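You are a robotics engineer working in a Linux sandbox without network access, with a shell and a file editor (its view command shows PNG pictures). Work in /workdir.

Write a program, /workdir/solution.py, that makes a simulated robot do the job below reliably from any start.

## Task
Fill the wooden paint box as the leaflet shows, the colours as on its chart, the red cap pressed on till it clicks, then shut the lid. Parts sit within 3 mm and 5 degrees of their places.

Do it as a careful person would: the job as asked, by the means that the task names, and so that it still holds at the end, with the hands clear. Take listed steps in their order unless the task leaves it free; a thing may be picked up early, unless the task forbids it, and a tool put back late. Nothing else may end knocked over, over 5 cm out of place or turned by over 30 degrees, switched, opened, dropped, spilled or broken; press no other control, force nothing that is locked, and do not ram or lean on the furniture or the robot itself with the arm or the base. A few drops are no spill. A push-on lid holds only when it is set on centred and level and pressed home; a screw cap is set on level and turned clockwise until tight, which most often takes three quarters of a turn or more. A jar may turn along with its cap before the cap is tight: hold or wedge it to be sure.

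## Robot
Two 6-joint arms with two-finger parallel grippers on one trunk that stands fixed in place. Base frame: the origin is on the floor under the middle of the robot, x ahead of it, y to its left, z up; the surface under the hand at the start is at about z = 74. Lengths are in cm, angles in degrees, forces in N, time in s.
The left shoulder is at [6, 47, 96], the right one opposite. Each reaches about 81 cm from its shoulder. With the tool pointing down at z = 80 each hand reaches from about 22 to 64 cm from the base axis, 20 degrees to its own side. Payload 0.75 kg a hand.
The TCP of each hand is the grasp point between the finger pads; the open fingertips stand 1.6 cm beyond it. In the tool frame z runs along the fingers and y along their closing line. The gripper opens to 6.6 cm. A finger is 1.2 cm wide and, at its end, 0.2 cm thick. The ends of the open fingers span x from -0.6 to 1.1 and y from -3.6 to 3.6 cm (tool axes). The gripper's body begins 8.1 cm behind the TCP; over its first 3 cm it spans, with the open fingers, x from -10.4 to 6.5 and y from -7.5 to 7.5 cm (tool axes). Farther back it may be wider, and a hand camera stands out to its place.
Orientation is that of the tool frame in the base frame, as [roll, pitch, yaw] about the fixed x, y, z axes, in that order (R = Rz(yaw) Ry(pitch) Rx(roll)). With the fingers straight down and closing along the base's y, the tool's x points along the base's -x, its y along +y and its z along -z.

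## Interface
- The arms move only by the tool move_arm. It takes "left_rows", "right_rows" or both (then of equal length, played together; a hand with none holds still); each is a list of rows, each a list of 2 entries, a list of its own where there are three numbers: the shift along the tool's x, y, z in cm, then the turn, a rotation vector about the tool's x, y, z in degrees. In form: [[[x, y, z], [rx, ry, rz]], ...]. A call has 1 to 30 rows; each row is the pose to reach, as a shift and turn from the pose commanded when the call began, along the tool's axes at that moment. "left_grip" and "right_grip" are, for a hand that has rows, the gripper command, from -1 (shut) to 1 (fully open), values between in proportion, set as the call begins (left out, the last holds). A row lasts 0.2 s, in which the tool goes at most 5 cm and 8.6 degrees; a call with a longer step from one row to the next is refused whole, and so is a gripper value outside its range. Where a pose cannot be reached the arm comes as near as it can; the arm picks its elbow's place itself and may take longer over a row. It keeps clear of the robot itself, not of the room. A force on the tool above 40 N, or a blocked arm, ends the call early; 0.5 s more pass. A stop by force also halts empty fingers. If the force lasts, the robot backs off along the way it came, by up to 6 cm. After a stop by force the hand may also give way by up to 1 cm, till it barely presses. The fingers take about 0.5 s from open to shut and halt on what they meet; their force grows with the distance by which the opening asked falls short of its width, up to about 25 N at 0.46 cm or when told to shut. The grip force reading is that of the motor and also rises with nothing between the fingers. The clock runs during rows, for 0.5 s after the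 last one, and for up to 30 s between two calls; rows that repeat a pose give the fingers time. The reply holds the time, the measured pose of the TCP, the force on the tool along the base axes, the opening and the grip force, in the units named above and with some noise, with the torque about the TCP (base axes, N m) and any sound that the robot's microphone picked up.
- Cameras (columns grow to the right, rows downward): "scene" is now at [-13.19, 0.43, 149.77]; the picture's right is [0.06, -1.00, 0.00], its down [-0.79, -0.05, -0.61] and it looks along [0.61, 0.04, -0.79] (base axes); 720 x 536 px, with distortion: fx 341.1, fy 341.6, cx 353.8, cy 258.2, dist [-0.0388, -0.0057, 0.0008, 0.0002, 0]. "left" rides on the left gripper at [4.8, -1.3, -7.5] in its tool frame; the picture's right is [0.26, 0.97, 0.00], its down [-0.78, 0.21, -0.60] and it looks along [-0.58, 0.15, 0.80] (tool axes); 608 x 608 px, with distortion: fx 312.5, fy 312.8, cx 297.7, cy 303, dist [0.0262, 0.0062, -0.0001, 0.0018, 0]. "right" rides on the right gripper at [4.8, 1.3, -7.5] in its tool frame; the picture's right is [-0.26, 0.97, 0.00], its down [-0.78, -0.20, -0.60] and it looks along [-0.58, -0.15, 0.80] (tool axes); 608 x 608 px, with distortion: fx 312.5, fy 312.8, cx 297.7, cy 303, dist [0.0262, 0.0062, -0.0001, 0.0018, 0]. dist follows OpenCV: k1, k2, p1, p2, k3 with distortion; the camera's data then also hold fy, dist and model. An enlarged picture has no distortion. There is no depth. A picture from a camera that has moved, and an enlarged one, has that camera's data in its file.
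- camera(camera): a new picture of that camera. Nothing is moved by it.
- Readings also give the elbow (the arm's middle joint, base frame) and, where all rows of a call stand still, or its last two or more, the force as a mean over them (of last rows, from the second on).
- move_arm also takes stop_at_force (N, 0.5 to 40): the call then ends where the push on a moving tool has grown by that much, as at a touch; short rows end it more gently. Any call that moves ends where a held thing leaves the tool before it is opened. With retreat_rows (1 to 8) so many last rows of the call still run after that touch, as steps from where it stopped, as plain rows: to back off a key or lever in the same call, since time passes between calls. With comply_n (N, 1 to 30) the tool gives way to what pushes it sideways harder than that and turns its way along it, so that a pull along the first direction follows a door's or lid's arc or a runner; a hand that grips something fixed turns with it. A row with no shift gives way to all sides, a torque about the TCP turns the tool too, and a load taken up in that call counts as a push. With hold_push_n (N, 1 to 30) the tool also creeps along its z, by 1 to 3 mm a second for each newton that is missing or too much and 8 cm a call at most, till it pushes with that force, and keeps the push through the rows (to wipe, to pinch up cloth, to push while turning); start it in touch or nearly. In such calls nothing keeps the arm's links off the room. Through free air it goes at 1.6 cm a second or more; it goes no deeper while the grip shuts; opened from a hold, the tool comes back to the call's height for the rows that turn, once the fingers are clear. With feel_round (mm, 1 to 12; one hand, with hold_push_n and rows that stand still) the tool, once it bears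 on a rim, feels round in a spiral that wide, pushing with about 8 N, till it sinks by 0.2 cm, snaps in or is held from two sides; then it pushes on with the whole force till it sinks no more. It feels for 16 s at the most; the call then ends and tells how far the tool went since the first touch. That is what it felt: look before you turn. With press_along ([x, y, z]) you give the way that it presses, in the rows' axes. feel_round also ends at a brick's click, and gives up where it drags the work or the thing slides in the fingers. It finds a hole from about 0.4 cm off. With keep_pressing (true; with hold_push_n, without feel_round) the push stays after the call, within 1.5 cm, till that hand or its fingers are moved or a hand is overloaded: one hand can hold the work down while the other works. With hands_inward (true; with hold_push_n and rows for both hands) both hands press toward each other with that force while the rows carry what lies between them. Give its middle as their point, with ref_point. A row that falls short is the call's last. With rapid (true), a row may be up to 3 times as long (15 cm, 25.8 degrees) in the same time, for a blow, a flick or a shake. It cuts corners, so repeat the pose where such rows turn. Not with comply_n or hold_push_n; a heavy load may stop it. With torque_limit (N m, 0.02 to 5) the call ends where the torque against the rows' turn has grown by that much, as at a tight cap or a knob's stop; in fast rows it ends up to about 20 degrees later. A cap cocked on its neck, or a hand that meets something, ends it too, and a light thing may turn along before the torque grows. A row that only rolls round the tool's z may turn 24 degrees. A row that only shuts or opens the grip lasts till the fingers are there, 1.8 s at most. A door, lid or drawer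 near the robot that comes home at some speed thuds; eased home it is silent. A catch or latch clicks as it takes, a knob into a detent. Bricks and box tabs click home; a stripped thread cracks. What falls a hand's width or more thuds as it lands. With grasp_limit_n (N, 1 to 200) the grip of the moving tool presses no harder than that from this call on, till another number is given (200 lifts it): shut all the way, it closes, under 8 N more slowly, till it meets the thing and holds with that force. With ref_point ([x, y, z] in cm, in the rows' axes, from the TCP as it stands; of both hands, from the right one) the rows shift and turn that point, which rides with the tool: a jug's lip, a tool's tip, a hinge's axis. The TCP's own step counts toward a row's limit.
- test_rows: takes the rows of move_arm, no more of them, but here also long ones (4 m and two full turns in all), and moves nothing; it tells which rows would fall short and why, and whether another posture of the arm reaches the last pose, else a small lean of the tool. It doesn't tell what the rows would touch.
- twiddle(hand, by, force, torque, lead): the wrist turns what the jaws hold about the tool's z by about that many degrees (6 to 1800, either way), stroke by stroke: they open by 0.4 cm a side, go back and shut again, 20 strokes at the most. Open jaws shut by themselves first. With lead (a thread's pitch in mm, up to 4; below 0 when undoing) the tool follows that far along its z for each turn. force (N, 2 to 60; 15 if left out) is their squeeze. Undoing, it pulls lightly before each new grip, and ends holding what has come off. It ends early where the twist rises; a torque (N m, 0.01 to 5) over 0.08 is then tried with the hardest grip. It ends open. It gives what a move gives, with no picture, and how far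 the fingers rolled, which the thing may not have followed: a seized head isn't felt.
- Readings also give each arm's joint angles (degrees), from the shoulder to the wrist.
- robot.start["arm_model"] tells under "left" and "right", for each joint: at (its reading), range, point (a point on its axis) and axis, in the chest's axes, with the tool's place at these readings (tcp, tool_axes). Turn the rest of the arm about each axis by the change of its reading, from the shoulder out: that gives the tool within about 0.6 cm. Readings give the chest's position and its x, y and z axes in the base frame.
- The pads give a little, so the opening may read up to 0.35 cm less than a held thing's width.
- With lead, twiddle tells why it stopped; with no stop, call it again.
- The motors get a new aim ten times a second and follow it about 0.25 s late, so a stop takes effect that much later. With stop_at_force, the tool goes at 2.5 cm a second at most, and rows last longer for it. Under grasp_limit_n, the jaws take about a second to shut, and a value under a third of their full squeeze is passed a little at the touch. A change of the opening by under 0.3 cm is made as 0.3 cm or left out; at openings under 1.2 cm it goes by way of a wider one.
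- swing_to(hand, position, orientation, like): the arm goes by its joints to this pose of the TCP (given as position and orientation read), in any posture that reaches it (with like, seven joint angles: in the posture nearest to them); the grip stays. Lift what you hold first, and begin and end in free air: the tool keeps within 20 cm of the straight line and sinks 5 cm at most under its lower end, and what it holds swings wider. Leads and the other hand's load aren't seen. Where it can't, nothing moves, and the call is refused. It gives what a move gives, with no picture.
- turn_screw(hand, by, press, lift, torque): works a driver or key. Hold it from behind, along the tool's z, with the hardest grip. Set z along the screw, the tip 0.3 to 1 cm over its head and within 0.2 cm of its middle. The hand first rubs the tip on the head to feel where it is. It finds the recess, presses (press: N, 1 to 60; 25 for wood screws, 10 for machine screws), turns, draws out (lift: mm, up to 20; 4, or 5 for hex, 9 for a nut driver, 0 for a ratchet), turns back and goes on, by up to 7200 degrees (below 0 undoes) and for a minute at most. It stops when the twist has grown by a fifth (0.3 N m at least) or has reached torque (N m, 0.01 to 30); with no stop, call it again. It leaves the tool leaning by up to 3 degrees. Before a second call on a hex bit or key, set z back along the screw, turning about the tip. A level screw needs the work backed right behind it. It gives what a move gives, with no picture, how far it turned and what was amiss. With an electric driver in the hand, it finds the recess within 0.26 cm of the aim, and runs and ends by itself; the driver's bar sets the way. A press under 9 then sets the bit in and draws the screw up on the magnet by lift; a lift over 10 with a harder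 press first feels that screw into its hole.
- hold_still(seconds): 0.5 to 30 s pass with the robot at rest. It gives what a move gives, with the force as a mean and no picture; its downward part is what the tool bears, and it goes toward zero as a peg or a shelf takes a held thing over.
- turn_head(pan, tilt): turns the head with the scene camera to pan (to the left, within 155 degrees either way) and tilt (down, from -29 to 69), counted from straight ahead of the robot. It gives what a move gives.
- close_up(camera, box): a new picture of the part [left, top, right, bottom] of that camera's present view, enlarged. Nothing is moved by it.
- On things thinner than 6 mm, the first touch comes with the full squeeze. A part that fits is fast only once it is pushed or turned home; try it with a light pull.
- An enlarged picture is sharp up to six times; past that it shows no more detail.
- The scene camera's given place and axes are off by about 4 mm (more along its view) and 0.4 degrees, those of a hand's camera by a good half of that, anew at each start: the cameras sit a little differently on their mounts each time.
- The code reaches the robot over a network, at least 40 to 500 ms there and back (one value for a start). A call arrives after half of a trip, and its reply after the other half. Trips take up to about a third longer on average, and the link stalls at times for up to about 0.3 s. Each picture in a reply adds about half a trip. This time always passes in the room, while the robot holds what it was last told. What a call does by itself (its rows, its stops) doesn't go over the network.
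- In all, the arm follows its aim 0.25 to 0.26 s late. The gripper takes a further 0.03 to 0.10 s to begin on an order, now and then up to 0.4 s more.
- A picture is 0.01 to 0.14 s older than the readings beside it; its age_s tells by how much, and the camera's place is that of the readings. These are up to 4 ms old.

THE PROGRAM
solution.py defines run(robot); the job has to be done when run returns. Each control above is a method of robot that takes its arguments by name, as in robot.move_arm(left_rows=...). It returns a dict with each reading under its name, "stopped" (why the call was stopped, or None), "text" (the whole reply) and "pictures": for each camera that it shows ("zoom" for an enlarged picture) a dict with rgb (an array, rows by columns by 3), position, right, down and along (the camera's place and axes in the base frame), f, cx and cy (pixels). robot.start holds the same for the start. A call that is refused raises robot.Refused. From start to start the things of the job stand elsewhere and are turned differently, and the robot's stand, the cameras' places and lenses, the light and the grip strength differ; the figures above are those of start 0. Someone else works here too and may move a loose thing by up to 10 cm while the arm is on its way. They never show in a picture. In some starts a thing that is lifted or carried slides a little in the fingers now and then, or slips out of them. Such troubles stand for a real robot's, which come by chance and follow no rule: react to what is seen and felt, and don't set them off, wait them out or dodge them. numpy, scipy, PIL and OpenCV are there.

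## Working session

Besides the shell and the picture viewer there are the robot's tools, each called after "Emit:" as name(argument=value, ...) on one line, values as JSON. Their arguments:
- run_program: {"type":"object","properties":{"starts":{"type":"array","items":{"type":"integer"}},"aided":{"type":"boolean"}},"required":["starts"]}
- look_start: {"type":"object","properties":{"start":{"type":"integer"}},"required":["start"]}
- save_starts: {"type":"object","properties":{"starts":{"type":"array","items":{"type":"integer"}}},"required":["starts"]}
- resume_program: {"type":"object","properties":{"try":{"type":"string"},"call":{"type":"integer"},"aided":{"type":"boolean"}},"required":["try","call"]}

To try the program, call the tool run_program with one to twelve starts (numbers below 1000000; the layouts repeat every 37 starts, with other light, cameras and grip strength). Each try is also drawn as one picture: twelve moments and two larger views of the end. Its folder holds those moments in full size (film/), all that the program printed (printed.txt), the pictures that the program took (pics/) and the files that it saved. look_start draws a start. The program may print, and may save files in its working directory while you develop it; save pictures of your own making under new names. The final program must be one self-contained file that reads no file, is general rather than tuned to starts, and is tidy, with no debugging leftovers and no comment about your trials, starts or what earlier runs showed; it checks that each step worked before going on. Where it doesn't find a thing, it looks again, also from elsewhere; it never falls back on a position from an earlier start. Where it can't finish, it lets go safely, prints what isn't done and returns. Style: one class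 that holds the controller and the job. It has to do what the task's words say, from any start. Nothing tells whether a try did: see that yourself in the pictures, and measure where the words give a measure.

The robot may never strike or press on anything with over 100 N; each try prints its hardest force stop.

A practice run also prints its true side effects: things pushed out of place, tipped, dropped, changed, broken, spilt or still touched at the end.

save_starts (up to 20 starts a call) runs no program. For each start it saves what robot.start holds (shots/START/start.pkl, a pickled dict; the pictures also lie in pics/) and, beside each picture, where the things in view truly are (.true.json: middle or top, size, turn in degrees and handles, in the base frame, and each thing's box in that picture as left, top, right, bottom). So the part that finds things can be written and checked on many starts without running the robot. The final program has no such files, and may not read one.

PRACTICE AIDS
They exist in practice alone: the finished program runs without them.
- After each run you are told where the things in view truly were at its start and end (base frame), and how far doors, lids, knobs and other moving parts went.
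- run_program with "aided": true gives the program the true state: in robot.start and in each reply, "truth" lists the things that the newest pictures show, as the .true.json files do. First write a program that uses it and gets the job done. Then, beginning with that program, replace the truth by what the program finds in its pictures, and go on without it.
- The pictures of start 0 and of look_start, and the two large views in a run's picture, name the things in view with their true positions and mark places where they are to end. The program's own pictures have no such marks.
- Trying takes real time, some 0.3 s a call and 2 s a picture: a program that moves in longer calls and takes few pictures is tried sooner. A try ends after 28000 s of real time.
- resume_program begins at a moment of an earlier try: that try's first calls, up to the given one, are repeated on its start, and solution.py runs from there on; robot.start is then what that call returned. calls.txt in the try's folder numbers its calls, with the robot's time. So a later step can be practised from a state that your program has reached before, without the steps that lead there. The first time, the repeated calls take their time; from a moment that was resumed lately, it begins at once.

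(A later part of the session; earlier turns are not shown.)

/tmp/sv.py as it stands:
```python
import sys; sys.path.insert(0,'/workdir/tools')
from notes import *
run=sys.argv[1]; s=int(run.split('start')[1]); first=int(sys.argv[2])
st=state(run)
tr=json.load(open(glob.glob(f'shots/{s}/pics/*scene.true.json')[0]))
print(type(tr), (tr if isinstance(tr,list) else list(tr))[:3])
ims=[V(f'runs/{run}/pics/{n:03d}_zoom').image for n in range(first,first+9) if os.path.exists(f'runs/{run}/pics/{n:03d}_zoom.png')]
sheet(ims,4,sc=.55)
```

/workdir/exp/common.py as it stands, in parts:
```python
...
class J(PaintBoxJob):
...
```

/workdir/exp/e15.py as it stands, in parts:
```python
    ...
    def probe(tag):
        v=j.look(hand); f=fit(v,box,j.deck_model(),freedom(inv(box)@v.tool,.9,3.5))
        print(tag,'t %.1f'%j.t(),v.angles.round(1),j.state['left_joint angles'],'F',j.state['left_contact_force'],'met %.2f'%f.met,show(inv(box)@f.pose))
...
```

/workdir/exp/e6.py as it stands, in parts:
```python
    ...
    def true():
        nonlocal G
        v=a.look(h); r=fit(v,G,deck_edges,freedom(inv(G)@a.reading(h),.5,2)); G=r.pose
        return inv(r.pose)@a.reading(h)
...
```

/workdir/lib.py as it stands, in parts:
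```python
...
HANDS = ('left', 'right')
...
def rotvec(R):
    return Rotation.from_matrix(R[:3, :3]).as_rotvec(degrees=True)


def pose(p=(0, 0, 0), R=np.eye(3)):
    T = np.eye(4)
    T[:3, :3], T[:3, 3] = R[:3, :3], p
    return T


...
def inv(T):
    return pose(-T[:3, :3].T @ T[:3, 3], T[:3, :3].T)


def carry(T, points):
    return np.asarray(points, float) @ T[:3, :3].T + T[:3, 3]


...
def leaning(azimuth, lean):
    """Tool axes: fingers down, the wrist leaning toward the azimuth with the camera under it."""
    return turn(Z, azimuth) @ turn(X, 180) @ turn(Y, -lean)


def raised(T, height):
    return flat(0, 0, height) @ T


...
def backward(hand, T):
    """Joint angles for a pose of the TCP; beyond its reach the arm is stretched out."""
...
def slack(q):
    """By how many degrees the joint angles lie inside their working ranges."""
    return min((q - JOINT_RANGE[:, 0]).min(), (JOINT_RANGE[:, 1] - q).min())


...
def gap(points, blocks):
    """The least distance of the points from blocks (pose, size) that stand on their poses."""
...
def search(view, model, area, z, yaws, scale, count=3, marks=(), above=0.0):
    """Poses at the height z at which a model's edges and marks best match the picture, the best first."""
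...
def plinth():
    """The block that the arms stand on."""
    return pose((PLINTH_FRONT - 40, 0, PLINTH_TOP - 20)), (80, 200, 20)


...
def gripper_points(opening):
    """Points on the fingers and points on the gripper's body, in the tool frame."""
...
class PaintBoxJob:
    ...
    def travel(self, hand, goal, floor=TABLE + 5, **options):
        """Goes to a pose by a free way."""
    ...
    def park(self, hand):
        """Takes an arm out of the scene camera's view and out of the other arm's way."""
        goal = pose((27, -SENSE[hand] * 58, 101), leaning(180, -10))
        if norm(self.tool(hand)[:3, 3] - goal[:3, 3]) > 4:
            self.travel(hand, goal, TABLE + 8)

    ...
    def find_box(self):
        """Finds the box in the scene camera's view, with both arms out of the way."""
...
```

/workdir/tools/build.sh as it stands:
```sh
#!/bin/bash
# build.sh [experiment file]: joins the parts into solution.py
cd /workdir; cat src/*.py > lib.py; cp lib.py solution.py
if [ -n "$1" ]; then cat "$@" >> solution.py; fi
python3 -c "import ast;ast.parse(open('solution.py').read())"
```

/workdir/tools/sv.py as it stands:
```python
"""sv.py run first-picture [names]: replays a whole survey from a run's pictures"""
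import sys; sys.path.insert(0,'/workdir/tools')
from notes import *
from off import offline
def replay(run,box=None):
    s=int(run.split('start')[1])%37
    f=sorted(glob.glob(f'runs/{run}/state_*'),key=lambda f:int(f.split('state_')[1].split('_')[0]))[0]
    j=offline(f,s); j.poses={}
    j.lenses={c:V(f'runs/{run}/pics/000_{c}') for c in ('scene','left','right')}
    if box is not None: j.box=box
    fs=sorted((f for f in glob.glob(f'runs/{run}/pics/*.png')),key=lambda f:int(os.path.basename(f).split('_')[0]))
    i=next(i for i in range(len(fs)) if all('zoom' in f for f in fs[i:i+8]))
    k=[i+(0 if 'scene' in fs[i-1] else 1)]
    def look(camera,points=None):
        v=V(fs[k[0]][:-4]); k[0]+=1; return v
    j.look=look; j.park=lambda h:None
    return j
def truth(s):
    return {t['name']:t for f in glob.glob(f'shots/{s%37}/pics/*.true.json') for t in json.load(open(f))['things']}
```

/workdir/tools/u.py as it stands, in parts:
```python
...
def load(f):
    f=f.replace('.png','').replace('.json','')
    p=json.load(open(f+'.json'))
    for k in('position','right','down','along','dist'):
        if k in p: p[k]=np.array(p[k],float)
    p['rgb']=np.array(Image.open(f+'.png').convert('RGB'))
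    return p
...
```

```bash
cd /workdir && for s in 108 110 120; do echo == $s; grep -E "room|goals|got|PLAN|ERR|survey|STOP" runs/030_start$s/log.txt | cut -c1-200 | head -60; done
```

```text
== 108
  10.3 #6 room box [ 38.55 -10.95  75.7 ] [ -0.   -0.  -91.2] {'front': np.float64(25.666666666666686), 'right': np.float64(-28.953566267648853), 'left': np.float64(5.71310039901806)}
 121.8 #63 survey missing ['pot']
 121.8 #63 goals box [(np.float64(14.2), array([37. , -9.4]), -95), (np.float64(16.5), array([ 37. , -10.5]), -110), (np.float64(13.5), array([ 37. , -10.6]), -125)]
 162.7 #68 got box [ 48.32 -12.06  75.7 ] [ -0.   -0.  -90.5] [ 37.   -10.65  75.7 ] [  -0.   -0. -125.]
 191.5 #87 got box [ 36.83 -10.5   75.7 ] [  -0.    -0.  -125.5] [ 37.   -10.65  75.7 ] [  -0.   -0. -125.]
 191.5 #95 survey missing []
 191.5 #95 PLAN yellow right az 0 lean 22 cost 3.3 stage None
 248.9 #126 PLAN orange left az 90 lean -22 cost 6.1 stage None
 303.0 #157 PLAN red left az 90 lean -22 cost 7.3 stage None
 339.5 #186 PLAN pink right az 0 lean 22 cost 7.8 stage None
 358.3 #191 PLAN pink right az 0 lean -22 cost 8.8 stage None
 409.4 #224 PLAN purple left az 90 lean -30 cost 13.0 stage None
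 500.3 #290 PLAN blue left az 90 lean -38 cost 16.3 stage None
 587.7 #360 PLAN teal left az 270 lean 7 cost 1.6 stage None
 628.7 #390 PLAN green left az 0 lean -7 cost 2.8 stage None
 666.5 #417 PLAN beige left az 0 lean -15 cost 4.2 stage None
 701.5 #445 PLAN brown left az 90 lean -15 cost 4.5 stage None
 742.8 #475 PLAN grey left az 90 lean -15 cost 6.0 stage None
 791.2 #503 PLAN black left az 90 lean -22 cost 7.4 stage None
 887.4 #567 ERR black the black does not go into its place
 907.6 #578 PLAN black left az 270 lean 22 cost 6.5 stage None
 928.1 #590 ERR black the fingers did not get round the black
 933.8 #594 PLAN black left az 270 lean 22 cost 7.9 stage None
 954.6 #606 ERR black the fingers did not get round the black
 960.4 #610 PLAN black left az 270 lean 22 cost 8.9 stage None
 980.5 #622 ERR black the fingers did not get round the black
 986.2 #626 PLAN black left az 270 lean 22 cost 7.3 stage None
1008.4 #638 ERR black the fingers did not get round the black
1016.1 #642 PLAN black left az 270 lean 22 cost 9.9 stage None
1038.1 #654 ERR black the fingers did not get round the black
1045.9 #658 PLAN black left az 270 lean 22 cost 12.7 stage None
1066.1 #670 ERR black the fingers did not get round the black
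1071.8 #674 PLAN black left az 270 lean 22 cost 15.9 stage None
1093.8 #686 ERR black the fingers did not get round the black
1095.4 #687 PLAN pot right az 270 lean -60 cost 25.4 stage [27.83  3.28]
1115.4 #691 ERR pot the pot is not where it was
1139.2 #706 PLAN pot right az 0 lean -7 cost 0.6 stage None
1181.7 #734 PLAN pad right az 0 lean -0 cost 0.2 stage None
1223.5 #760 PLAN dish right az 0 lean -7 cost 0.6 stage None
1269.0 #789 PLAN cap right az 270 lean -7 cost 0.5 stage None
1308.2 #818 PLAN vial right az 0 lean 7 cost 2.4 stage None
1355.2 #849 PLAN brush right az 0 lean -0 cost 0.6 stage None
1416.1 #887 PLAN black left az 90 lean -22 cost 8.4 stage None
1439.1 #899 ERR black the fingers did not get round the black
1446.2 #903 PLAN black left az 90 lean -22 cost 8.5 stage None
1468.3 #915 ERR black the fingers did not get round the black
1475.3 #919 PLAN black left az 90 lean -22 cost 8.7 stage None
1497.4 #931 ERR black the fingers did not get round the black
1504.5 #935 PLAN black left az 90 lean -22 cost 10.9 stage None
1526.7 #947 ERR black the fingers did not get round the black
1533.9 #951 PLAN black left az 270 lean 22 cost 13.4 stage None
1555.0 #963 ERR black the fingers did not get round the black
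1560.7 #967 PLAN black left az 90 lean -22 cost 14.2 stage None
1582.8 #979 ERR black the fingers did not get round the black
1589.9 #983 PLAN black left az 90 lean -22 cost 13.6 stage None
1611.8 #995 ERR black the fingers did not get round the black
1618.9 #999 PLAN black left az 90 lean -22 cost 17.7 stage None
1643.7 #1011 ERR black the fingers did not get round the black
== 110
  10.0 #6 room box [ 44.27 -12.8   75.7 ] [  0.    0.  -88.6] {'front': np.float64(34.6666666666667), 'right': np.float64(-28.464211875066432), 'left': np.float64(5.535788124933809)}
 119.1 #62 survey missing []
 119.1 #62 goals box [(np.float64(19.9), array([43.7, -9.6]), -95), (np.float64(21.2), array([ 43.7, -10.7]), -110), (np.float64(20.5), array([ 43.7, -10.7]), -125)]
 169.5 #78 got box [43.56 -9.58 75.7 ] [ -0.   -0.  -94.1] [43.67 -9.57 75.7 ] [ -0.  -0. -95.]
 169.5 #86 survey missing []
 169.5 #86 PLAN yellow left az 90 lean -22 cost 3.4 stage None
 224.1 #119 PLAN orange left az 270 lean 30 cost 10.6 stage None
 294.1 #173 PLAN red left az 90 lean -30 cost 14.0 stage None
 364.9 #225 PLAN pink left az 180 lean 38 cost 12.5 stage None
 446.1 #291 ERR pink the pink does not go into its place
 463.7 #303 PLAN pink left az 180 lean 30 cost 10.4 stage None
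 517.3 #342 ERR pink the left arm has no free way
 556.0 #354 PLAN pink left az 180 lean 30 cost 11.6 stage None
 604.3 #386 ERR purple no hold was found for the purple
 612.2 #389 ERR purple no hold was found for the purple
 612.2 #391 ERR purple no hold was found for the purple
 612.2 #393 ERR purple no hold was found for the purple
 612.2 #395 ERR purple no hold was found for the purple
 612.2 #397 ERR purple no hold was found for the purple
 612.2 #399 ERR purple no hold was found for the purple
 612.2 #401 ERR purple no hold was found for the purple
 612.2 #401 ERR blue no hold was found for the blue
 612.2 #403 ERR blue no hold was found for the blue
 612.2 #405 ERR blue no hold was found for the blue
 612.2 #407 ERR blue no hold was found for the blue
 612.2 #409 ERR blue no hold was found for the blue
 612.2 #411 ERR blue no hold was found for the blue
 612.2 #413 ERR blue no hold was found for the blue
 612.2 #415 ERR blue no hold was found for the blue
 612.2 #415 PLAN teal left az 90 lean -7 cost 1.3 stage None
 723.0 #446 PLAN green left az 0 lean -15 cost 2.3 stage None
 768.7 #479 ERR beige no hold was found for the beige
 778.5 #483 ERR beige no hold was found for the beige
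 778.5 #485 ERR beige no hold was found for the beige
 778.5 #487 ERR beige no hold was found for the beige
 778.5 #489 ERR beige no hold was found for the beige
 778.5 #491 ERR beige no hold was found for the beige
 778.5 #493 ERR beige no hold was found for the beige
 778.5 #495 ERR beige no hold was found for the beige
 778.5 #495 PLAN brown left az 0 lean -22 cost 3.8 stage None
 857.1 #528 PLAN grey left az 0 lean -30 cost 6.2 stage None
 897.4 #561 PLAN black left az 180 lean 38 cost 8.4 stage None
 947.2 #597 PLAN pot right az 90 lean -7 cost -0.0 stage None
 994.4 #627 PLAN pad right az 180 lean -0 cost -0.4 stage None
1035.6 #655 PLAN dish right az 0 lean -7 cost 0.5 stage None
1072.4 #682 PLAN cap right az 210 lean -0 cost -0.2 stage None
1115.3 #713 PLAN vial right az 0 lean -0 cost 0.2 stage None
1156.9 #742 PLAN brush right az 180 lean -0 cost 1.7 stage None
1221.1 #783 PLAN orange right az 180 lean -15 cost 6.3 stage None
1235.1 #787 PLAN orange right az 180 lean -38 cost 10.8 stage None
1285.8 #820 ERR purple no hold was found for the purple
1294.3 #823 ERR purple no hold was found for the purple
1294.3 #825 ERR purple no hold was found for the purple
1294.3 #827 ERR purple no hold was found for the purple
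1294.3 #829 ERR purple no hold was found for the purple
1294.3 #831 ERR purple no hold was found for the purple
1294.3 #833 ERR purple no hold was found for the purple
1294.3 #835 ERR purple no hold was found for the purple
1294.3 #835 ERR blue no hold was found for the blue
1294.3 #837 ERR blue no hold was found for the blue
== 120
  10.7 #6 room box [ 49.58 -14.1   75.7 ] [ 0.   0.  16.3] {'front': np.float64(25.33333333333335), 'right': np.float64(-28.764593265460036), 'left': np.float64(5.5687400678735415)}
 131.6 #62 survey missing []
 131.6 #62 goals box [(np.float64(16.5), array([37. , -9.5]), -95), (np.float64(19.5), array([ 37. , -10.7]), -110), (np.float64(16.9), array([ 37. , -10.8]), -125)]
 205.9 #91 got box [37.15 -9.59 75.7 ] [ -0.   -0.  -95.4] [37.   -9.53 75.7 ] [ -0.  -0. -95.]
 205.9 #99 survey missing []
 205.9 #99 PLAN yellow left az 90 lean -7 cost 1.5 stage None
 268.4 #129 PLAN orange left az 90 lean -22 cost 5.7 stage None
 332.0 #161 PLAN red left az 180 lean 15 cost 6.7 stage None
 377.8 #190 PLAN pink left az 0 lean -22 cost 6.1 stage None
 425.3 #221 PLAN purple left az 180 lean 30 cost 10.6 stage None
 470.6 #247 ERR blue no hold was found for the blue
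 480.2 #250 ERR blue no hold was found for the blue
 480.2 #252 ERR blue no hold was found for the blue
 480.2 #254 ERR blue no hold was found for the blue
 480.2 #256 ERR blue no hold was found for the blue
 480.2 #258 ERR blue no hold was found for the blue
 480.2 #260 ERR blue no hold was found for the blue
 480.2 #262 ERR blue no hold was found for the blue
 480.2 #262 PLAN teal left az 0 lean -7 cost 0.7 stage None
 563.2 #291 PLAN green left az 0 lean -7 cost 1.0 stage None
 604.4 #321 PLAN beige left az 0 lean -22 cost 3.7 stage None
 644.8 #349 PLAN brown left az 0 lean -15 cost 2.2 stage None
 684.9 #376 PLAN grey left az 0 lean -22 cost 3.5 stage None
 724.6 #403 PLAN black left az 0 lean -22 cost 5.2 stage None
 768.0 #431 PLAN pot right az 30 lean -7 cost 0.3 stage None
 819.6 #462 PLAN pad right az 0 lean -0 cost -0.1 stage None
 867.4 #490 PLAN dish right az 0 lean -7 cost 0.3 stage None
 906.8 #514 PLAN cap right az 240 lean -7 cost 0.2 stage None
 951.5 #543 PLAN vial right az 180 lean -0 cost 0.3 stage None
 996.9 #573 PLAN brush right az 0 lean -0 cost 0.3 stage None
1054.8 #607 ERR blue no hold was found for the blue
1054.8 #609 ERR blue no hold was found for the blue
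1054.8 #611 ERR blue no hold was found for the blue
1054.8 #613 ERR blue no hold was found for the blue
1054.8 #615 ERR blue no hold was found for the blue
1054.8 #617 ERR blue no hold was found for the blue
1054.8 #619 ERR blue no hold was found for the blue
1054.8 #621 ERR blue no hold was found for the blue
```

View /workdir/runs/030_start110/film.png

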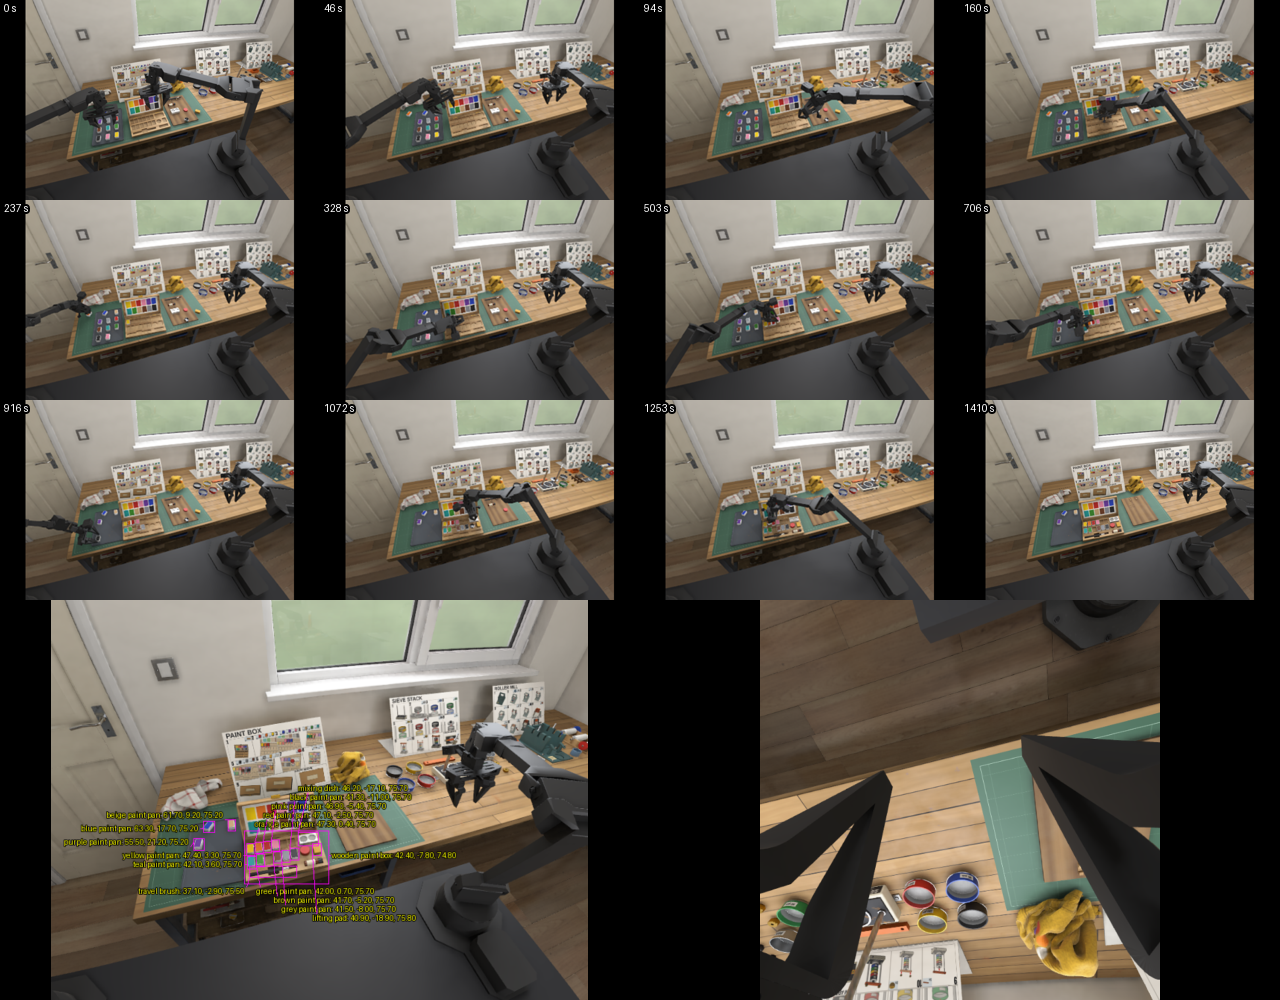

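```bash
cd /workdir && ls tools; python3 - <<'E'
import json,glob
for s in (9,36):
    seen={}
    for f in glob.glob(f'shots/{s}/pics/*.true.json'):
        j=json.load(open(f))
        for t in j['things']: seen[t['name']]=t
        print([k for k in j])
    for t in seen.values(): print(t['name'],t.get('centre'),t.get('size'),t.get('yaw'),t.get('tilt'))
E
grep -h " room " runs/0*/log.txt | cut -c1-220 | wc -l
```

```text
bench.py
blob.sh
build.sh
cs.py
d.py
ed.py
fr.py
fr2.py
notes.py
off.py
one.py
sheet.py
sv.py
tile.py
u.py
['time_s', 'things']
['time_s', 'things']
['time_s', 'things']
wooden paint box [49.5, -14.6, 74.8] [27.0, 15.0, 1.7] 16.0 0
yellow paint pan [32.6, 9.0, 75.2] [2.4, 3.8, 1.7] -92.0 0
orange paint pan [56.6, 29.3, 74.8] [2.4, 3.8, 1.7] -126.0 0
red paint pan [46.4, 9.1, 75.2] [2.4, 3.8, 1.7] -87.0 0
pink paint pan [32.6, 14.8, 75.2] [2.4, 3.8, 1.7] -93.0 0
purple paint pan [54.0, 14.7, 75.2] [2.4, 3.8, 1.7] -41.0 0
blue paint pan [36.2, 22.6, 75.2] [2.4, 3.8, 1.7] 76.0 0
teal paint pan [38.7, 16.2, 75.2] [2.4, 3.8, 1.7] 79.0 0
green paint pan [39.5, 9.0, 75.2] [2.4, 3.8, 1.7] -90.0 0
beige paint pan [53.3, 9.1, 75.2] [2.4, 3.8, 1.7] -85.0 0
brown paint pan [42.6, 22.1, 75.2] [2.4, 3.8, 1.7] 49.0 0
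grey paint pan [46.4, 14.9, 75.2] [2.4, 3.8, 1.7] -83.0 0
black paint pan [27.4, 29.5, 74.8] [2.4, 3.8, 1.7] -161.0 0
mixing dish [42.6, -53.9, 74.8] [6.6, 3.8, 1.7] -17.0 0
lifting pad [46.2, -43.8, 75.7] [2.6, 3.8, 1.9] -57.0 0
water pot [30.9, -43.7, 75.8] [3.2, 3.2, 2.0] -44.0 0
['time_s', 'things']
['time_s', 'things']
['time_s', 'things']
wooden paint box [44.7, -13.2, 74.8] [27.0, 15.0, 1.7] -89.0 0
yellow paint pan [41.1, 9.6, 75.2] [2.4, 3.8, 1.7] -94.0 0
orange paint pan [66.1, 29.1, 74.8] [2.4, 3.8, 1.7] 61.0 0
red paint pan [54.8, 9.0, 75.2] [2.4, 3.8, 1.7] -90.0 0
pink paint pan [41.3, 15.4, 75.2] [2.4, 3.8, 1.7] -95.0 0
purple paint pan [55.3, 20.6, 75.2] [2.4, 3.8, 1.7] -97.0 0
blue paint pan [63.1, 17.3, 75.2] [2.4, 3.8, 1.7] 58.0 0
teal paint pan [48.2, 15.1, 75.2] [2.4, 3.8, 1.7] -90.0 0
green paint pan [48.0, 9.3, 75.2] [2.4, 3.8, 1.7] -92.0 0
beige paint pan [61.7, 8.7, 75.2] [2.4, 3.8, 1.7] -88.0 0
brown paint pan [48.4, 20.9, 75.2] [2.4, 3.8, 1.7] -92.0 0
grey paint pan [55.1, 14.8, 75.2] [2.4, 3.8, 1.7] -86.0 0
black paint pan [41.5, 21.2, 75.2] [2.4, 3.8, 1.7] -96.0 0
mixing dish [50.0, -35.0, 75.6] [6.6, 3.8, 1.7] -90.0 0
lifting pad [44.9, -52.0, 74.9] [2.6, 3.8, 1.9] -42.0 0
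water pot [39.5, -39.7, 75.8] [3.2, 3.2, 2.0] -63.0 0
16
```

```bash
cd /workdir && ls runs | tr '\n' ' '; cat tools/bench.py; grep " room " runs/0*/log.txt | sed 's/np.float64//g' | cut -c1-200
```

```text
002_start1 004_start13 005_start13 006_start18 007_start18 008_start24 009_start19 010_start19 011_start18 012_start2 013_start2 014_start19 014_start2 014_start24 015_start24 015_start3 016_start33 016_start8 016_start9 017_start33 017_start8 017_start9 018_start8 019_start8 020_start8 021_start8 022_start12 022_start33 022_start36 022_start8 023_start8 024_start2 024_start22 024_start33 024_start8 025_start37 025_start38 025_start40 025_start41 025_start42 025_start43 025_start44 025_start46 025_start47 025_start48 025_start50 025_start51 026_start33 027_start49 027_start60 028_start60 029_start60 030_start108 030_start110 030_start114 030_start120 """replays the surveys of many runs and compares them with the truth"""
import sys; sys.path.insert(0,'/workdir/tools')
from sv import *
import lib
from multiprocessing import Pool
def first_tile(run):
    z=sorted(int(os.path.basename(f)[:3]) for f in glob.glob(f'runs/{run}/pics/*_zoom.png') if os.path.basename(f)[3]=='_')
    for n in z:
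        if all(n+k in z for k in range(7)): return n+1 if run[:3]!='025' else n
def start_box(run):
    for l in open(f'runs/{run}/log.txt') if os.path.exists(f'runs/{run}/log.txt') else []:
        if 'room box' in l:
            a=[float(x) for x in l.split('room box')[1].split('{')[0].replace('[',' ').replace(']',' ').split()]
            return flat(a[0],a[1],DECK,a[5])
def one(run):
    s=int(run.split('start')[1]); j=replay(run,start_box(run))
    j.merits={}; j.cols={}
    def note(kind,group,options):
        for n in group:
            o=sorted((o for o in options if o[1]==n),key=lambda o:-o[0])
            if o: j.merits[n]=(o[0][0],max([m for m,_,f in o if norm(f.spot-o[0][2].spot)>2],default=0))
    j.note=note
    t=time.time(); j.survey(ORDER); t=time.time()-t
    tr=truth(s); out=[]
    offs={}
    for name in ORDER:
        k=[k for k in tr if name==k.split()[0] and 'pan' in k or name in k.split() and name not in COLOURS and (name!='pot' or 'cap' not in k)]
        if name not in j.poses: out.append(name+' MISSING'); continue
        if k: offs[name]=j.poses[name][:2,3]-tr[k[0]]['centre'][:2]
    m=np.median(list(offs.values()),0)
    out+=[f'{n} off {norm(o-m):.1f}' for n,o in offs.items() if norm(o-m)>1.6]
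    out+=[f'{n} tilt {tilt_of(T):.0f}' for n,T in j.poses.items() if tilt_of(T)>12]
    mer=getattr(j,'merits',{})
    return f"{run} {t:.0f}s {out} "+' '.join(f'{n}:{a:.2f}/{b:.2f}' for n,(a,b) in mer.items() if a<float(sys.argv[1]) or a-b<.2)
if __name__=='__main__':
    cv2.setNumThreads(1)
    runs=sys.argv[2:] or [os.path.basename(r) for r in sorted(glob.glob('runs/02[4-7]_*'))]
    with Pool(2) as p:
        for r in p.imap(one,runs): print(r,flush=True)
runs/022_start12/log.txt:  10.0 #6 room box [58.74 -2.28 75.7 ] [  0.    0.  172.8] {'front': (36.000000000000036), 'right': (-17.95129921389185), 'left': (16.382034119441727)}
runs/022_start33/log.txt:  10.0 #6 room box [57.81 -0.8  75.7 ] [  0.    0.  111.5] {'front': (40.00000000000004), 'right': (-18.47131121533259), 'left': (17.19535545133433)}
runs/022_start36/log.txt:   8.0 #6 room box [ 43.68 -12.55  75.7 ] [  0.    0.  -88.2] {'front': (34.000000000000036), 'right': (-28.551869671082244), 'left': (5.781463662251333)}
runs/022_start8/log.txt:   9.1 #6 room box [49.7  -1.08 75.7 ] [  0.    0.  115.3] {'front': (25.666666666666686), 'right': (-19.411762534184156), 'left': (17.25490413248277)}
runs/024_start2/log.txt:  10.9 #6 room box [43.24 -0.95 75.7 ] [  -0.    -0.  -113.5] {'front': (30.666666666666693), 'right': (-19.285773782245798), 'left': (17.714226217754465)}
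runs/024_start22/log.txt:   9.3 #6 room box [56.19 -4.9  75.7 ] [  0.    0.  107.6] {'front': (30.666666666666693), 'right': (-23.898740228474587), 'left': (12.434593104859005)}
runs/024_start33/log.txt:  10.1 #6 room box [57.81 -0.8  75.7 ] [  0.    0.  111.5] {'front': (40.00000000000004), 'right': (-18.471496837650754), 'left': (17.195169829016166)}
runs/024_start8/log.txt:   9.1 #6 room box [49.7  -1.08 75.7 ] [  0.    0.  115.3] {'front': (25.666666666666686), 'right': (-19.411707169778317), 'left': (17.25495949688861)}
runs/026_start33/log.txt:  10.0 #6 room box [57.81 -0.8  75.7 ] [  0.    0.  111.5] {'front': (40.00000000000004), 'right': (-18.471402182571467), 'left': (17.195264484095453)}
runs/027_start49/log.txt:   9.5 #6 room box [58.72 -1.89 75.7 ] [  0.    0.  173.2] {'front': (36.000000000000036), 'right': (-17.88886908576432), 'left': (16.777797580902593)}
runs/027_start60/log.txt:  10.3 #6 room box [48.82 -5.95 75.7 ] [  0.    0.  -73.4] {'front': (24.666666666666686), 'right': (-23.28360120815678), 'left': (12.716398791843474)}
runs/029_start60/log.txt:  10.3 #6 room box [48.82 -5.95 75.7 ] [  0.    0.  -73.4] {'front': (24.666666666666686), 'right': (-23.28353060647312), 'left': (12.716469393527134)}
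runs/030_start108/log.txt:  10.3 #6 room box [ 38.55 -10.95  75.7 ] [ -0.   -0.  -91.2] {'front': (25.666666666666686), 'right': (-28.953566267648853), 'left': (5.71310039901806)}
runs/030_start110/log.txt:  10.0 #6 room box [ 44.27 -12.8   75.7 ] [  0.    0.  -88.6] {'front': (34.6666666666667), 'right': (-28.464211875066432), 'left': (5.535788124933809)}
runs/030_start114/log.txt:   8.7 #6 room box [49.26  8.93 75.7 ] [  0.    0.  -18.2] {'front': (29.666666666666693), 'right': (-6.408095731470645), 'left': (27.258570935195905)}
runs/030_start120/log.txt:  10.7 #6 room box [ 49.58 -14.1   75.7 ] [ 0.   0.  16.3] {'front': (25.33333333333335), 'right': (-28.764593265460036), 'left': (5.5687400678735415)}
```

```bash
cd /workdir && grep -l test_rows exp/* runs/*/solution.py | head; grep -h -i -E "short|own|itself" runs/00*/printed.txt runs/01*/printed.txt | cut -c1-300 | sort | uniq -c | sort -rn | head -8; sed -n 520,545p runs/030_start108/calls.txt | cut -c1-200; awk '$1>800 && $1<850' runs/030_start108/log.txt | cut -c1-220
```

```text
      1 [{'name': 'wooden paint box', 'centre': [57.2, -4.8, 74.8], 'size': [27.0, 15.0, 1.7], 'yaw': -88.0, 'tilt': 0, 'foot_top_z': [74.0, 75.7]}, {'name': 'yellow paint pan', 'centre': [41.8, 15.4, 75.2], 'size': [2.4, 3.8, 1.7], 'yaw': -91.0, 'tilt': 0, 'foot_top_z': [74.4, 76.1]}, {'name': 'orange pain
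      1 7.90 times; it has an f, cx and cy of its own {'position': array([-13.64,  -0.49, 149.22]), 'right': array([-0.0697, -0.9976,  0.    ]), 'down': array([-0.8357,  0.0584, -0.546 ]), 'along': array([ 0.5447, -0.0381, -0.8378]), 'f': 2879.0, 'cx': 630.9, 'cy': 1431.0, 'age_s': 0.04, 'rgb': (540, 720, 3
      1 7.89 times; it has an f, cx and cy of its own {'position': array([-13.64,  -0.49, 149.22]), 'right': array([-0.0697, -0.9976,  0.    ]), 'down': array([-0.8357,  0.0584, -0.546 ]), 'along': array([ 0.5447, -0.0381, -0.8378]), 'f': 2876.1, 'cx': -9.5, 'cy': 1430.2, 'age_s': 0.046, 'rgb': (540, 720, 3
      1 7.84 times; it has an f, cx and cy of its own {'position': array([-13.64,  -0.49, 149.22]), 'right': array([-0.0697, -0.9976,  0.    ]), 'down': array([-0.8357,  0.0584, -0.546 ]), 'along': array([ 0.5447, -0.0381, -0.8378]), 'f': 2856.0, 'cx': 630.9, 'cy': 1867.1, 'age_s': 0.019, 'rgb': (540, 720, 
      1 7.83 times; it has an f, cx and cy of its own {'position': array([-13.64,  -0.49, 149.22]), 'right': array([-0.0697, -0.9976,  0.    ]), 'down': array([-0.8357,  0.0584, -0.546 ]), 'along': array([ 0.5447, -0.0381, -0.8378]), 'f': 2853.1, 'cx': -9.4, 'cy': 1865.9, 'age_s': 0.033, 'rgb': (540, 720, 3
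      1 4.11 times; it has an f, cx and cy of its own {'position': array([-13.64,  -0.49, 149.22]), 'right': array([-0.0697, -0.9976,  0.    ]), 'down': array([-0.8357,  0.0584, -0.546 ]), 'along': array([ 0.5447, -0.0381, -0.8378]), 'f': 1497.1, 'cx': 375.9, 'cy': 655.8, 'age_s': 0.05, 'rgb': (540, 720, 3)
      1 4.09 times; it has an f, cx and cy of its own {'position': array([-13.64,  -0.49, 149.22]), 'right': array([-0.0697, -0.9976,  0.    ]), 'down': array([-0.8357,  0.0584, -0.546 ]), 'along': array([ 0.5447, -0.0381, -0.8378]), 'f': 1490.9, 'cx': 893.9, 'cy': 491.5, 'age_s': 0.017, 'rgb': (540, 720, 3
      1 3.91 times; it has an f, cx and cy of its own {'position': array([-13.64,  -0.49, 149.22]), 'right': array([-0.0697, -0.9976,  0.    ]), 'down': array([-0.8357,  0.0584, -0.546 ]), 'along': array([ 0.5447, -0.0381, -0.8378]), 'f': 1425.1, 'cx': 335.2, 'cy': 958.4, 'age_s': 0.036, 'rgb': (540, 720, 3
520 820.4 s move_arm
521 821.7 s move_arm
522 822.5 s move_arm
523 823.4 s move_arm
524 824.2 s move_arm
525 825.5 s move_arm
526 826.3 s move_arm
527 828.5 s move_arm
528 829.7 s move_arm
529 831.3 s move_arm
530 833.9 s hold_still
531 834.0 s close_up
532 835.5 s move_arm
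533 836.5 s move_arm
534 837.8 s move_arm
535 841.0 s move_arm
536 841.8 s move_arm
537 842.6 s move_arm
538 843.4 s move_arm
539 844.6 s move_arm
540 845.6 s move_arm
541 847.1 s move_arm
542 849.0 s move_arm
543 851.7 s hold_still
544 851.8 s close_up
545 853.8 s move_arm
 802.6 #509 sight black [ 0.   -0.    0.03] [0.2 1.  0. ] met 0.63 n 241 disc 0.02 
 806.0 #512 grip black [0.03 0.03 0.01] [0.  0.1 0.2]
 817.4 #517 load black [0.02 0.03 0.05] [0.6 0.  0.2] met 0.76 n 227 disc 0.05 tilt 11
 817.4 #517 box box [-0.    0.06  0.03] [-0.4  0.   0.1] met 0.86 n 678  
 820.4 #520 over black (1, -1) corner [-0.55  0.01 -0.04] rot [ 5.5 10.   0.3] F [-5.4, 18.9, 3.4] w 2.29 q [  74.   63.   43.  -31.   61. -135.] trim [ 0.09  0.51 -0.89  0.04  0.28 -0.38]
 824.2 #524 settled black (1, -1) corner [-0.37  0.2  -0.42] rot [5.7 9.9 0. ] F [-1.3, 3.7, -2.6] w 2.29 q [  74.   64.   42.  -31.   61. -136.] trim [ 0.03  0.09 -0.33 -0.04 -0.01 -0.11]
 825.5 #525 pushed black (1, -1) corner [-0.06 -0.08 -0.65] rot [5.6 9.2 0.3] F [10.2, -20.7, -4.7] w 2.29 q [  74.   64.   43.  -30.   60. -135.] trim [ 0.03  0.09 -0.33 -0.04 -0.01 -0.11]
 826.3 #526 sunk black (1, -1) corner [-0.07 -0.08 -0.64] rot [5.7 9.  0.4] F [9.9, -20.3, -5.1] w 2.29 q [  74.   64.   43.  -30.   59. -135.] trim [ 0.03  0.09 -0.33 -0.04 -0.01 -0.11]
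 828.5 #527 seat black (1, -1) corner [0.34 0.24 1.07] rot [ 1.  -0.4 -0.3] F [6.5, -19.9, -5.0] w 2.29 q [  70.   61.   44.  -17.   57. -142.] trim [ 0.03  0.09 -0.33 -0.04 -0.01 -0.11]
 833.9 #531 load black [0.01 0.04 0.04] [ 2.  -0.6  0.6] met 0.65 n 192 disc 0.06 tilt 13
 833.9 #531 box box [ 0.04 -0.03  0.04] [-0.2  0.1 -0.1] met 0.89 n 568  
 837.8 #534 over black (1, -1) corner [-0.14  0.92  2.11] rot [ 7.6  9.4 -0. ] F [-4.3, 11.8, 1.9] w 2.29 q [  74.   65.   36.  -29.   66. -140.] trim [-0.11  0.9   0.3   0.9  -0.4   0.3 ]
 843.4 #538 settled black (1, -1) corner [-0.21  0.66  0.43] rot [7.  9.1 0.1] F [1.4, -3.1, 2.3] w 2.29 q [  73.   66.   37.  -29.   64. -139.] trim [-0.06  1.79  0.61  1.65 -0.33  0.33]
 844.6 #539 pushed black (1, -1) corner [ 1.02 -0.79 -0.29] rot [ 5.3  8.7 -0.5] F [2.8, -13.9, 3.5] w 2.29 q [  75.   66.   38.  -27.   64. -138.] trim [-0.06  1.79  0.61  1.65 -0.33  0.33]
 845.6 #540 sunk black (1, -1) corner [ 1.04 -0.76 -0.28] rot [ 5.4  8.6 -0.5] F [3.9, -14.2, 3.1] w 2.29 q [  75.   66.   38.  -27.   64. -138.] trim [-0.06  1.79  0.61  1.65 -0.33  0.33]
```

```bash
cd /workdir && cat > exp/e20.py <<'E'
def run(robot):
    j=J(robot); j.find_box()
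    out=open('probe.txt','w')
    for hand,y in (('left',5),('left',25),('right',-20)):
        j.park(HANDS[hand=='left'])
        j.travel(hand,pose((38,y,100),leaning(180,0)),opening=6.6)
        aim=j.arms[hand].aim
        for az in (0,45,90,135,180,225,270,315):
            for lean in (-25,0,25):
                Ts=[pose((46-i*1.0,y,77),leaning(az,lean)) for i in range(29)]
                if slack(backward(hand,Ts[14]))<3: continue
                Ts=[raised(Ts[0],15)]+Ts
                rows=[[(inv(aim)@T)[:3,3].tolist(),rotvec(inv(aim)@T).tolist()] for T in Ts]
                try: r=robot.test_rows(**{hand+'_rows':rows})
                except robot.Refused as e: out.write(f'refused {e}\n'); continue
                out.write(repr((hand,y,az,lean,r['text']))+'\n')
E
tools/build.sh exp/common.py exp/e20.py
```

```text
(no output)
```

Emit:
run_program(starts=[34])

```text
start 34: the program ran to its end; ended at 39 s after 72 calls; force stops 0; side effects: none; picture: runs/031_start34/film.png
truly, at the start (base frame, cm): wooden paint box middle [37.9, -10.7, 74.8], turned -91.0 degrees; yellow paint pan middle [29.0, 10.0, 75.2], turned -95.0 degrees; orange paint pan middle [42.0, 29.4, 74.8], turned -35.0 degrees; red paint pan middle [42.8, 9.2, 75.2], turned -91.0 degrees; pink paint pan middle [29.3, 15.8, 75.2], turned -96.0 degrees; purple paint pan middle [43.4, 20.8, 75.2], turned -98.0 degrees; blue paint pan middle [50.3, 20.4, 75.2], turned -89.0 degrees; teal paint pan middle [38.2, 15.0, 75.2], turned -145.0 degrees; green paint pan middle [35.9, 9.6, 75.2], turned -93.0 degrees; beige paint pan middle [49.7, 8.9, 75.2], turned -89.0 degrees; brown paint pan middle [34.9, 21.8, 75.2], turned 175.0 degrees; grey paint pan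 middle [49.3, 29.1, 74.8], turned -79.0 degrees; black paint pan middle [28.7, 23.1, 75.2], turned -162.0 degrees; mixing dish middle [45.9, -50.7, 75.3], turned -173.0 degrees; lifting pad middle [43.9, -44.7, 75.7], turned 130.0 degrees; water pot middle [28.1, -50.1, 75.5], turned 78.0 degrees
truly, at the end (base frame, cm): wooden paint box middle [37.9, -10.7, 74.8], turned -91.0 degrees; yellow paint pan middle [29.0, 10.0, 75.2], turned -95.0 degrees; orange paint pan middle [42.0, 29.4, 74.8], turned -35.0 degrees; red paint pan middle [42.8, 9.2, 75.2], turned -91.0 degrees; pink paint pan middle [29.3, 15.8, 75.2], turned -96.0 degrees; purple paint pan middle [43.4, 20.8, 75.2], turned -98.0 degrees; blue paint pan middle [50.3, 20.4, 75.2], turned -89.0 degrees; teal paint pan middle [38.2, 15.0, 75.2], turned -145.0 degrees; green paint pan middle [35.9, 9.6, 75.2], turned -93.0 degrees; beige paint pan middle [49.7, 8.9, 75.2], turned -89.0 degrees; brown paint pan middle [34.9, 21.8, 75.2], turned 175.0 degrees; grey paint pan middle [49.3, 29.1, 74.8], turned -79.0 degrees; black paint pan middle [28.7, 23.1, 75.2], turned -162.0 degrees; mixing dish middle [45.9, -50.7, 75.3], turned -173.0 degrees; lifting pad middle [43.9, -44.7, 75.7], turned 130.0 degrees; water pot middle [28.1, -50.1, 75.5], turned 78.0 degrees
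```

```bash
cd /workdir && wc -l runs/031_start34/probe.txt; head -c 2500 runs/031_start34/probe.txt
```

```text
63 runs/031_start34/probe.txt
('left', 5, 0, -25, 'left hand would fall short: row 1, 2, 3, 4, 5, 6, 7, 8, 9, 10, 11, 12, 13, 14, 15, 16, 17, 18, 19, 20, 21, 22, 23, 24, 25, 26, 27, 28, 29, 30 (row 1: joint 6 at its end (1 is at the shoulder); short by 3.7 cm and 57.0 degrees; no clear posture reaches the last pose from here)')
('left', 5, 0, 0, "left hand would fall short: row 28, 29, 30 (row 28: the arm would meet the robot's body; short by 0.5 cm and 0.0 degrees; no clear posture reaches the last pose from here)")
('left', 5, 0, 25, 'left hand would fall short: row 1, 2, 3, 4, 5, 6, 7, 30 (row 1: the arm is stretched; short by 4.0 cm and 58.0 degrees; no clear posture reaches the last pose from here)')
('left', 5, 45, -25, 'left hand would fall short: row 1, 19, 20, 21, 22, 23, 24, 25, 26, 27, 28, 29, 30 (row 1: the arm is stretched; short by 8.6 cm and 97.0 degrees; no clear posture reaches the last pose from here)')
('left', 5, 45, 0, "left hand would fall short: row 25, 26, 27, 28, 29, 30 (row 25: the arm would meet the robot's body; short by 0.9 cm and 0.0 degrees; no clear posture reaches the last pose from here)")
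('left', 5, 45, 25, "left hand would fall short: row 27, 28, 29, 30 (row 27: the arm would meet the robot's body; short by 1.2 cm and 0.0 degrees; no clear posture reaches the last pose from here)")
('left', 5, 90, -25, 'left hand would fall short: row 1, 2, 3, 4, 5, 6, 7, 8, 9, 23, 24, 25, 26, 27, 28, 29, 30 (row 1: the arm is stretched; short by 8.8 cm and 68.0 degrees; no clear posture reaches the last pose from here)')
('left', 5, 90, 0, "left hand would fall short: row 25, 26, 27, 28, 29, 30 (row 25: the arm would meet the robot's body; short by 0.9 cm and 0.0 degrees; no clear posture reaches the last pose from here)")
('left', 5, 90, 25, "left hand would fall short: row 24, 25, 26, 27, 28, 29, 30 (row 24: the arm would meet the robot's body; short by 1.3 cm and 0.0 degrees; no clear posture reaches the last pose from here)")
('left', 5, 135, -25, 'left hand would fall short: row 1, 2, 3, 4, 5, 6, 7, 8, 9, 10, 11, 26, 27, 28, 29, 30 (row 1: the arm is stretched; short by 8.5 cm and 37.0 degrees; no clear posture reaches the last pose from here)')
('left', 5, 135, 0, "left hand would fall short: row 25, 26, 27, 28, 29, 30 (row 25: the arm would meet the robot's body; short by 1.0 cm and 0.0 degrees; no clear posture reaches the last pose from here)")
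('left', 5, 135, 25, "left hand would fall short: row 22, 23, 24, 25, 26, 27, 28, 29, 30 (row 22: the arm would m
```

```bash
cd /workdir && cat > tools/pl.py <<'E'
from d import *
import re
for l in open('runs/031_start34/probe.txt'):
    hand,y,az,lean,t=eval(l)
    m=re.search(r'row ([\d, ]+) \(row (\d+): (.*?); short by ([\d.]+) cm and ([\d.]+)',t)
    if not m: print(hand,y,az,lean,'ok'); continue
    rows=[int(x) for x in m[1].split(',')]
    if 30 not in rows: print(hand,y,az,lean,'no end'); continue
    r=30
    while r-1 in rows: r-=1
    if r<3: continue
    exact='body' in m[3] and int(m[2])==r
    x=46-(r-2)+(float(m[4]) if exact else 1.0)
    T=pose((x,y,77),leaning(az,lean)); P=np.vstack(gripper_points(6.6)); W=carry(T,P)
    g=[gap(w[None],[plinth()]) for w in W]; k=np.argmin(g)
    print(hand,y,az,lean,'x %.1f'%x,'exact' if exact else '     ','gap %.1f'%g[k],P[k],W[k].round(1),'slack %.0f'%slack(backward(hand,T)))
E
python3 tools/pl.py
```

```text
left 5 0 0 x 20.5 exact gap 0.6 [-2.52 -3.88 -4.9 ] [18.   8.9 81.9] slack 34
left 5 0 25 x 19.0       gap 0.7 [-0.25 -3.3   1.6 ] [18.1  8.3 75.7] slack 28
left 5 45 -25 x 30.0       gap 1.0 [-10.4  -2.5 -13. ] [17.7 -3.8 84.4] slack 21
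left 5 45 0 x 23.9 exact gap 0.3 [-2.52 -6.3  -4.9 ] [17.7  7.7 81.9] slack 32
left 5 45 25 x 22.2 exact gap 0.2 [-2.52 -6.3  -4.9 ] [17.6  9.3 82.5] slack 31
left 5 90 -25 x 26.0       gap 1.1 [-3.3 -7.5 -8.1] [18.5 -1.4 82.9] slack 15
left 5 90 0 x 23.9 exact gap 0.2 [ 2.05 -6.3  -4.9 ] [17.6  7.  81.9] slack 32
left 5 90 25 x 25.3 exact gap 0.4 [ 3.3 -7.5 -8.1] [17.8 11.4 82.9] slack 8
left 5 135 -25 x 23.0       gap 1.3 [ 2.05 -6.3  -4.9 ] [18.7  0.4 82.3] slack 18
left 5 135 0 x 24.0 exact gap 0.6 [ 6.5 -2.6 -7. ] [17.6  7.8 84. ] slack 32
left 5 135 25 x 26.4 exact gap -0.5 [ 3.3 -7.5 -8.1] [16.6  4.2 82.9] slack 5
left 5 180 -25 x 19.0       gap 0.2 [ 0.75 -3.3   1.6 ] [17.6  1.7 75.9] slack 28
left 5 180 0 x 20.6 exact gap 0.6 [ 4.  -2.6 -7. ] [16.6  2.4 84. ] slack 34
left 5 180 25 x 27.2 exact gap -0.1 [ 6.5 -2.6 -9.5] [17.3  2.4 82.9] slack 31
left 5 225 -25 x 22.4 exact gap 0.7 [ 2.05  6.3  -4.9 ] [18.1  9.6 82.3] slack 31
left 5 225 0 x 24.0 exact gap 0.6 [ 6.5  2.6 -7. ] [17.6  2.2 84. ] slack 32
left 5 225 25 x 26.4 exact gap -0.5 [ 3.3  7.5 -8.1] [16.6  5.8 82.9] slack 23
left 5 270 -25 x 25.4 exact gap 0.5 [-3.3  7.5 -8.1] [17.9 11.4 82.9] slack 8
left 5 270 0 x 23.9 exact gap 0.2 [ 2.05  6.3  -4.9 ] [17.6  3.  81.9] slack 13
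left 5 270 25 x 26.0       gap 1.1 [ 3.3  7.5 -8.1] [18.5 -1.4 82.9] slack 9
left 25 0 25 x 18.5 exact gap 0.2 [-0.25 -3.3   1.6 ] [17.6 28.3 75.7] slack 17
left 25 45 -25 x 30.0 exact gap 1.0 [-10.4  -2.5 -13. ] [17.7 16.2 84.4] slack 31
left 25 45 0 x 23.9 exact gap 0.3 [-2.52 -6.3  -4.9 ] [17.7 27.7 81.9] slack 17
left 25 45 25 x 22.2 exact gap 0.2 [-2.52 -6.3  -4.9 ] [17.6 29.3 82.5] slack 25
left 25 90 -25 x 25.4 exact gap 0.5 [-3.3 -7.5 -8.1] [17.9 18.6 82.9] slack 41
left 25 90 0 x 23.9 exact gap 0.2 [ 2.05 -6.3  -4.9 ] [17.6 27.  81.9] slack 17
left 25 90 25 x 25.2 exact gap 0.3 [ 3.3 -7.5 -8.1] [17.7 31.4 82.9] slack 9
left 25 135 -25 x 22.4 exact gap 0.7 [ 2.05 -6.3  -4.9 ] [18.1 20.4 82.3] slack 42
left 25 135 0 x 24.0 exact gap 0.6 [ 6.5 -2.6 -7. ] [17.6 27.8 84. ] slack 17
left 25 180 -25 x 19.0 exact gap 0.2 [ 0.75 -3.3   1.6 ] [17.6 21.7 75.9] slack 36
left 25 180 0 x 20.6 exact gap 0.6 [ 4.  -2.6 -7. ] [16.6 22.4 84. ] slack 15
left 25 180 25 x 27.2 exact gap -0.1 [ 6.5 -2.6 -9.5] [17.3 22.4 82.9] slack 11
left 25 225 -25 x 22.4 exact gap 0.7 [ 2.05  6.3  -4.9 ] [18.1 29.6 82.3] slack 25
left 25 225 0 x 24.0 exact gap 0.6 [ 6.5  2.6 -7. ] [17.6 22.2 84. ] slack 17
left 25 225 25 x 26.4 exact gap -0.5 [ 3.3  7.5 -8.1] [16.6 25.8 82.9] slack 31
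left 25 270 -25 x 25.4 exact gap 0.5 [-3.3  7.5 -8.1] [17.9 31.4 82.9] slack 9
left 25 270 0 x 23.9 exact gap 0.2 [ 2.05  6.3  -4.9 ] [17.6 23.  81.9] slack 17
left 25 270 25 x 25.4 exact gap 0.5 [ 3.3  7.5 -8.1] [17.9 18.6 82.9] slack 11
right -20 0 0 x 20.5 exact gap 0.6 [-2.52 -3.88 -4.9 ] [ 18.  -16.1  81.9] slack 19
right -20 0 25 x 18.5 exact gap 0.2 [-0.25 -3.3   1.6 ] [ 17.6 -16.7  75.7] slack 23
right -20 90 -25 x 25.4 exact gap 0.5 [-3.3 -7.5 -8.1] [ 17.9 -26.4  82.9] slack 7
right -20 90 0 x 23.9 exact gap 0.2 [ 2.05 -6.3  -4.9 ] [ 17.6 -18.   81.9] slack 21
right -20 90 25 x 25.4 exact gap 0.5 [ 3.3 -7.5 -8.1] [ 17.9 -13.6  82.9] slack 10
right -20 135 -25 x 22.4 exact gap 0.7 [ 2.05 -6.3  -4.9 ] [ 18.1 -24.6  82.3] slack 25
right -20 135 0 x 24.0 exact gap 0.6 [ 6.5 -2.6 -7. ] [ 17.6 -17.2  84. ] slack 21
right -20 135 25 x 26.4 exact gap -0.5 [ 3.3 -7.5 -8.1] [ 16.6 -20.8  82.9] slack 34
right -20 180 -25 x 19.0 exact gap 0.2 [ 0.75 -3.3   1.6 ] [ 17.6 -23.3  75.9] slack 39
right -20 180 0 x 20.6 exact gap 0.6 [ 4.  -2.6 -7. ] [ 16.6 -22.6  84. ] slack 19
right -20 180 25 x 27.2 exact gap -0.1 [ 6.5 -2.6 -9.5] [ 17.3 -22.6  82.9] slack 15
right -20 225 -25 x 22.4 exact gap 0.7 [ 2.05  6.3  -4.9 ] [ 18.1 -15.4  82.3] slack 37
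right -20 225 0 x 24.0 exact gap 0.6 [ 6.5  2.6 -7. ] [ 17.6 -22.8  84. ] slack 21
right -20 270 -25 x 25.4 exact gap 0.5 [-3.3  7.5 -8.1] [ 17.9 -13.6  82.9] slack 37
right -20 270 0 x 23.9 exact gap 0.2 [ 2.05  6.3  -4.9 ] [ 17.6 -22.   81.9] slack 21
right -20 270 25 x 25.3 exact gap 0.4 [ 3.3  7.5 -8.1] [ 17.8 -26.4  82.9] slack 6
right -20 315 -25 x 30.0 exact gap 1.0 [-10.4   2.5 -13. ] [ 17.7 -11.2  84.4] slack 37
right -20 315 0 x 23.9 exact gap 0.3 [-2.52  6.3  -4.9 ] [ 17.7 -22.7  81.9] slack 21
right -20 315 25 x 22.2 exact gap 0.2 [-2.52  6.3  -4.9 ] [ 17.6 -24.3  82.5] slack 25
```

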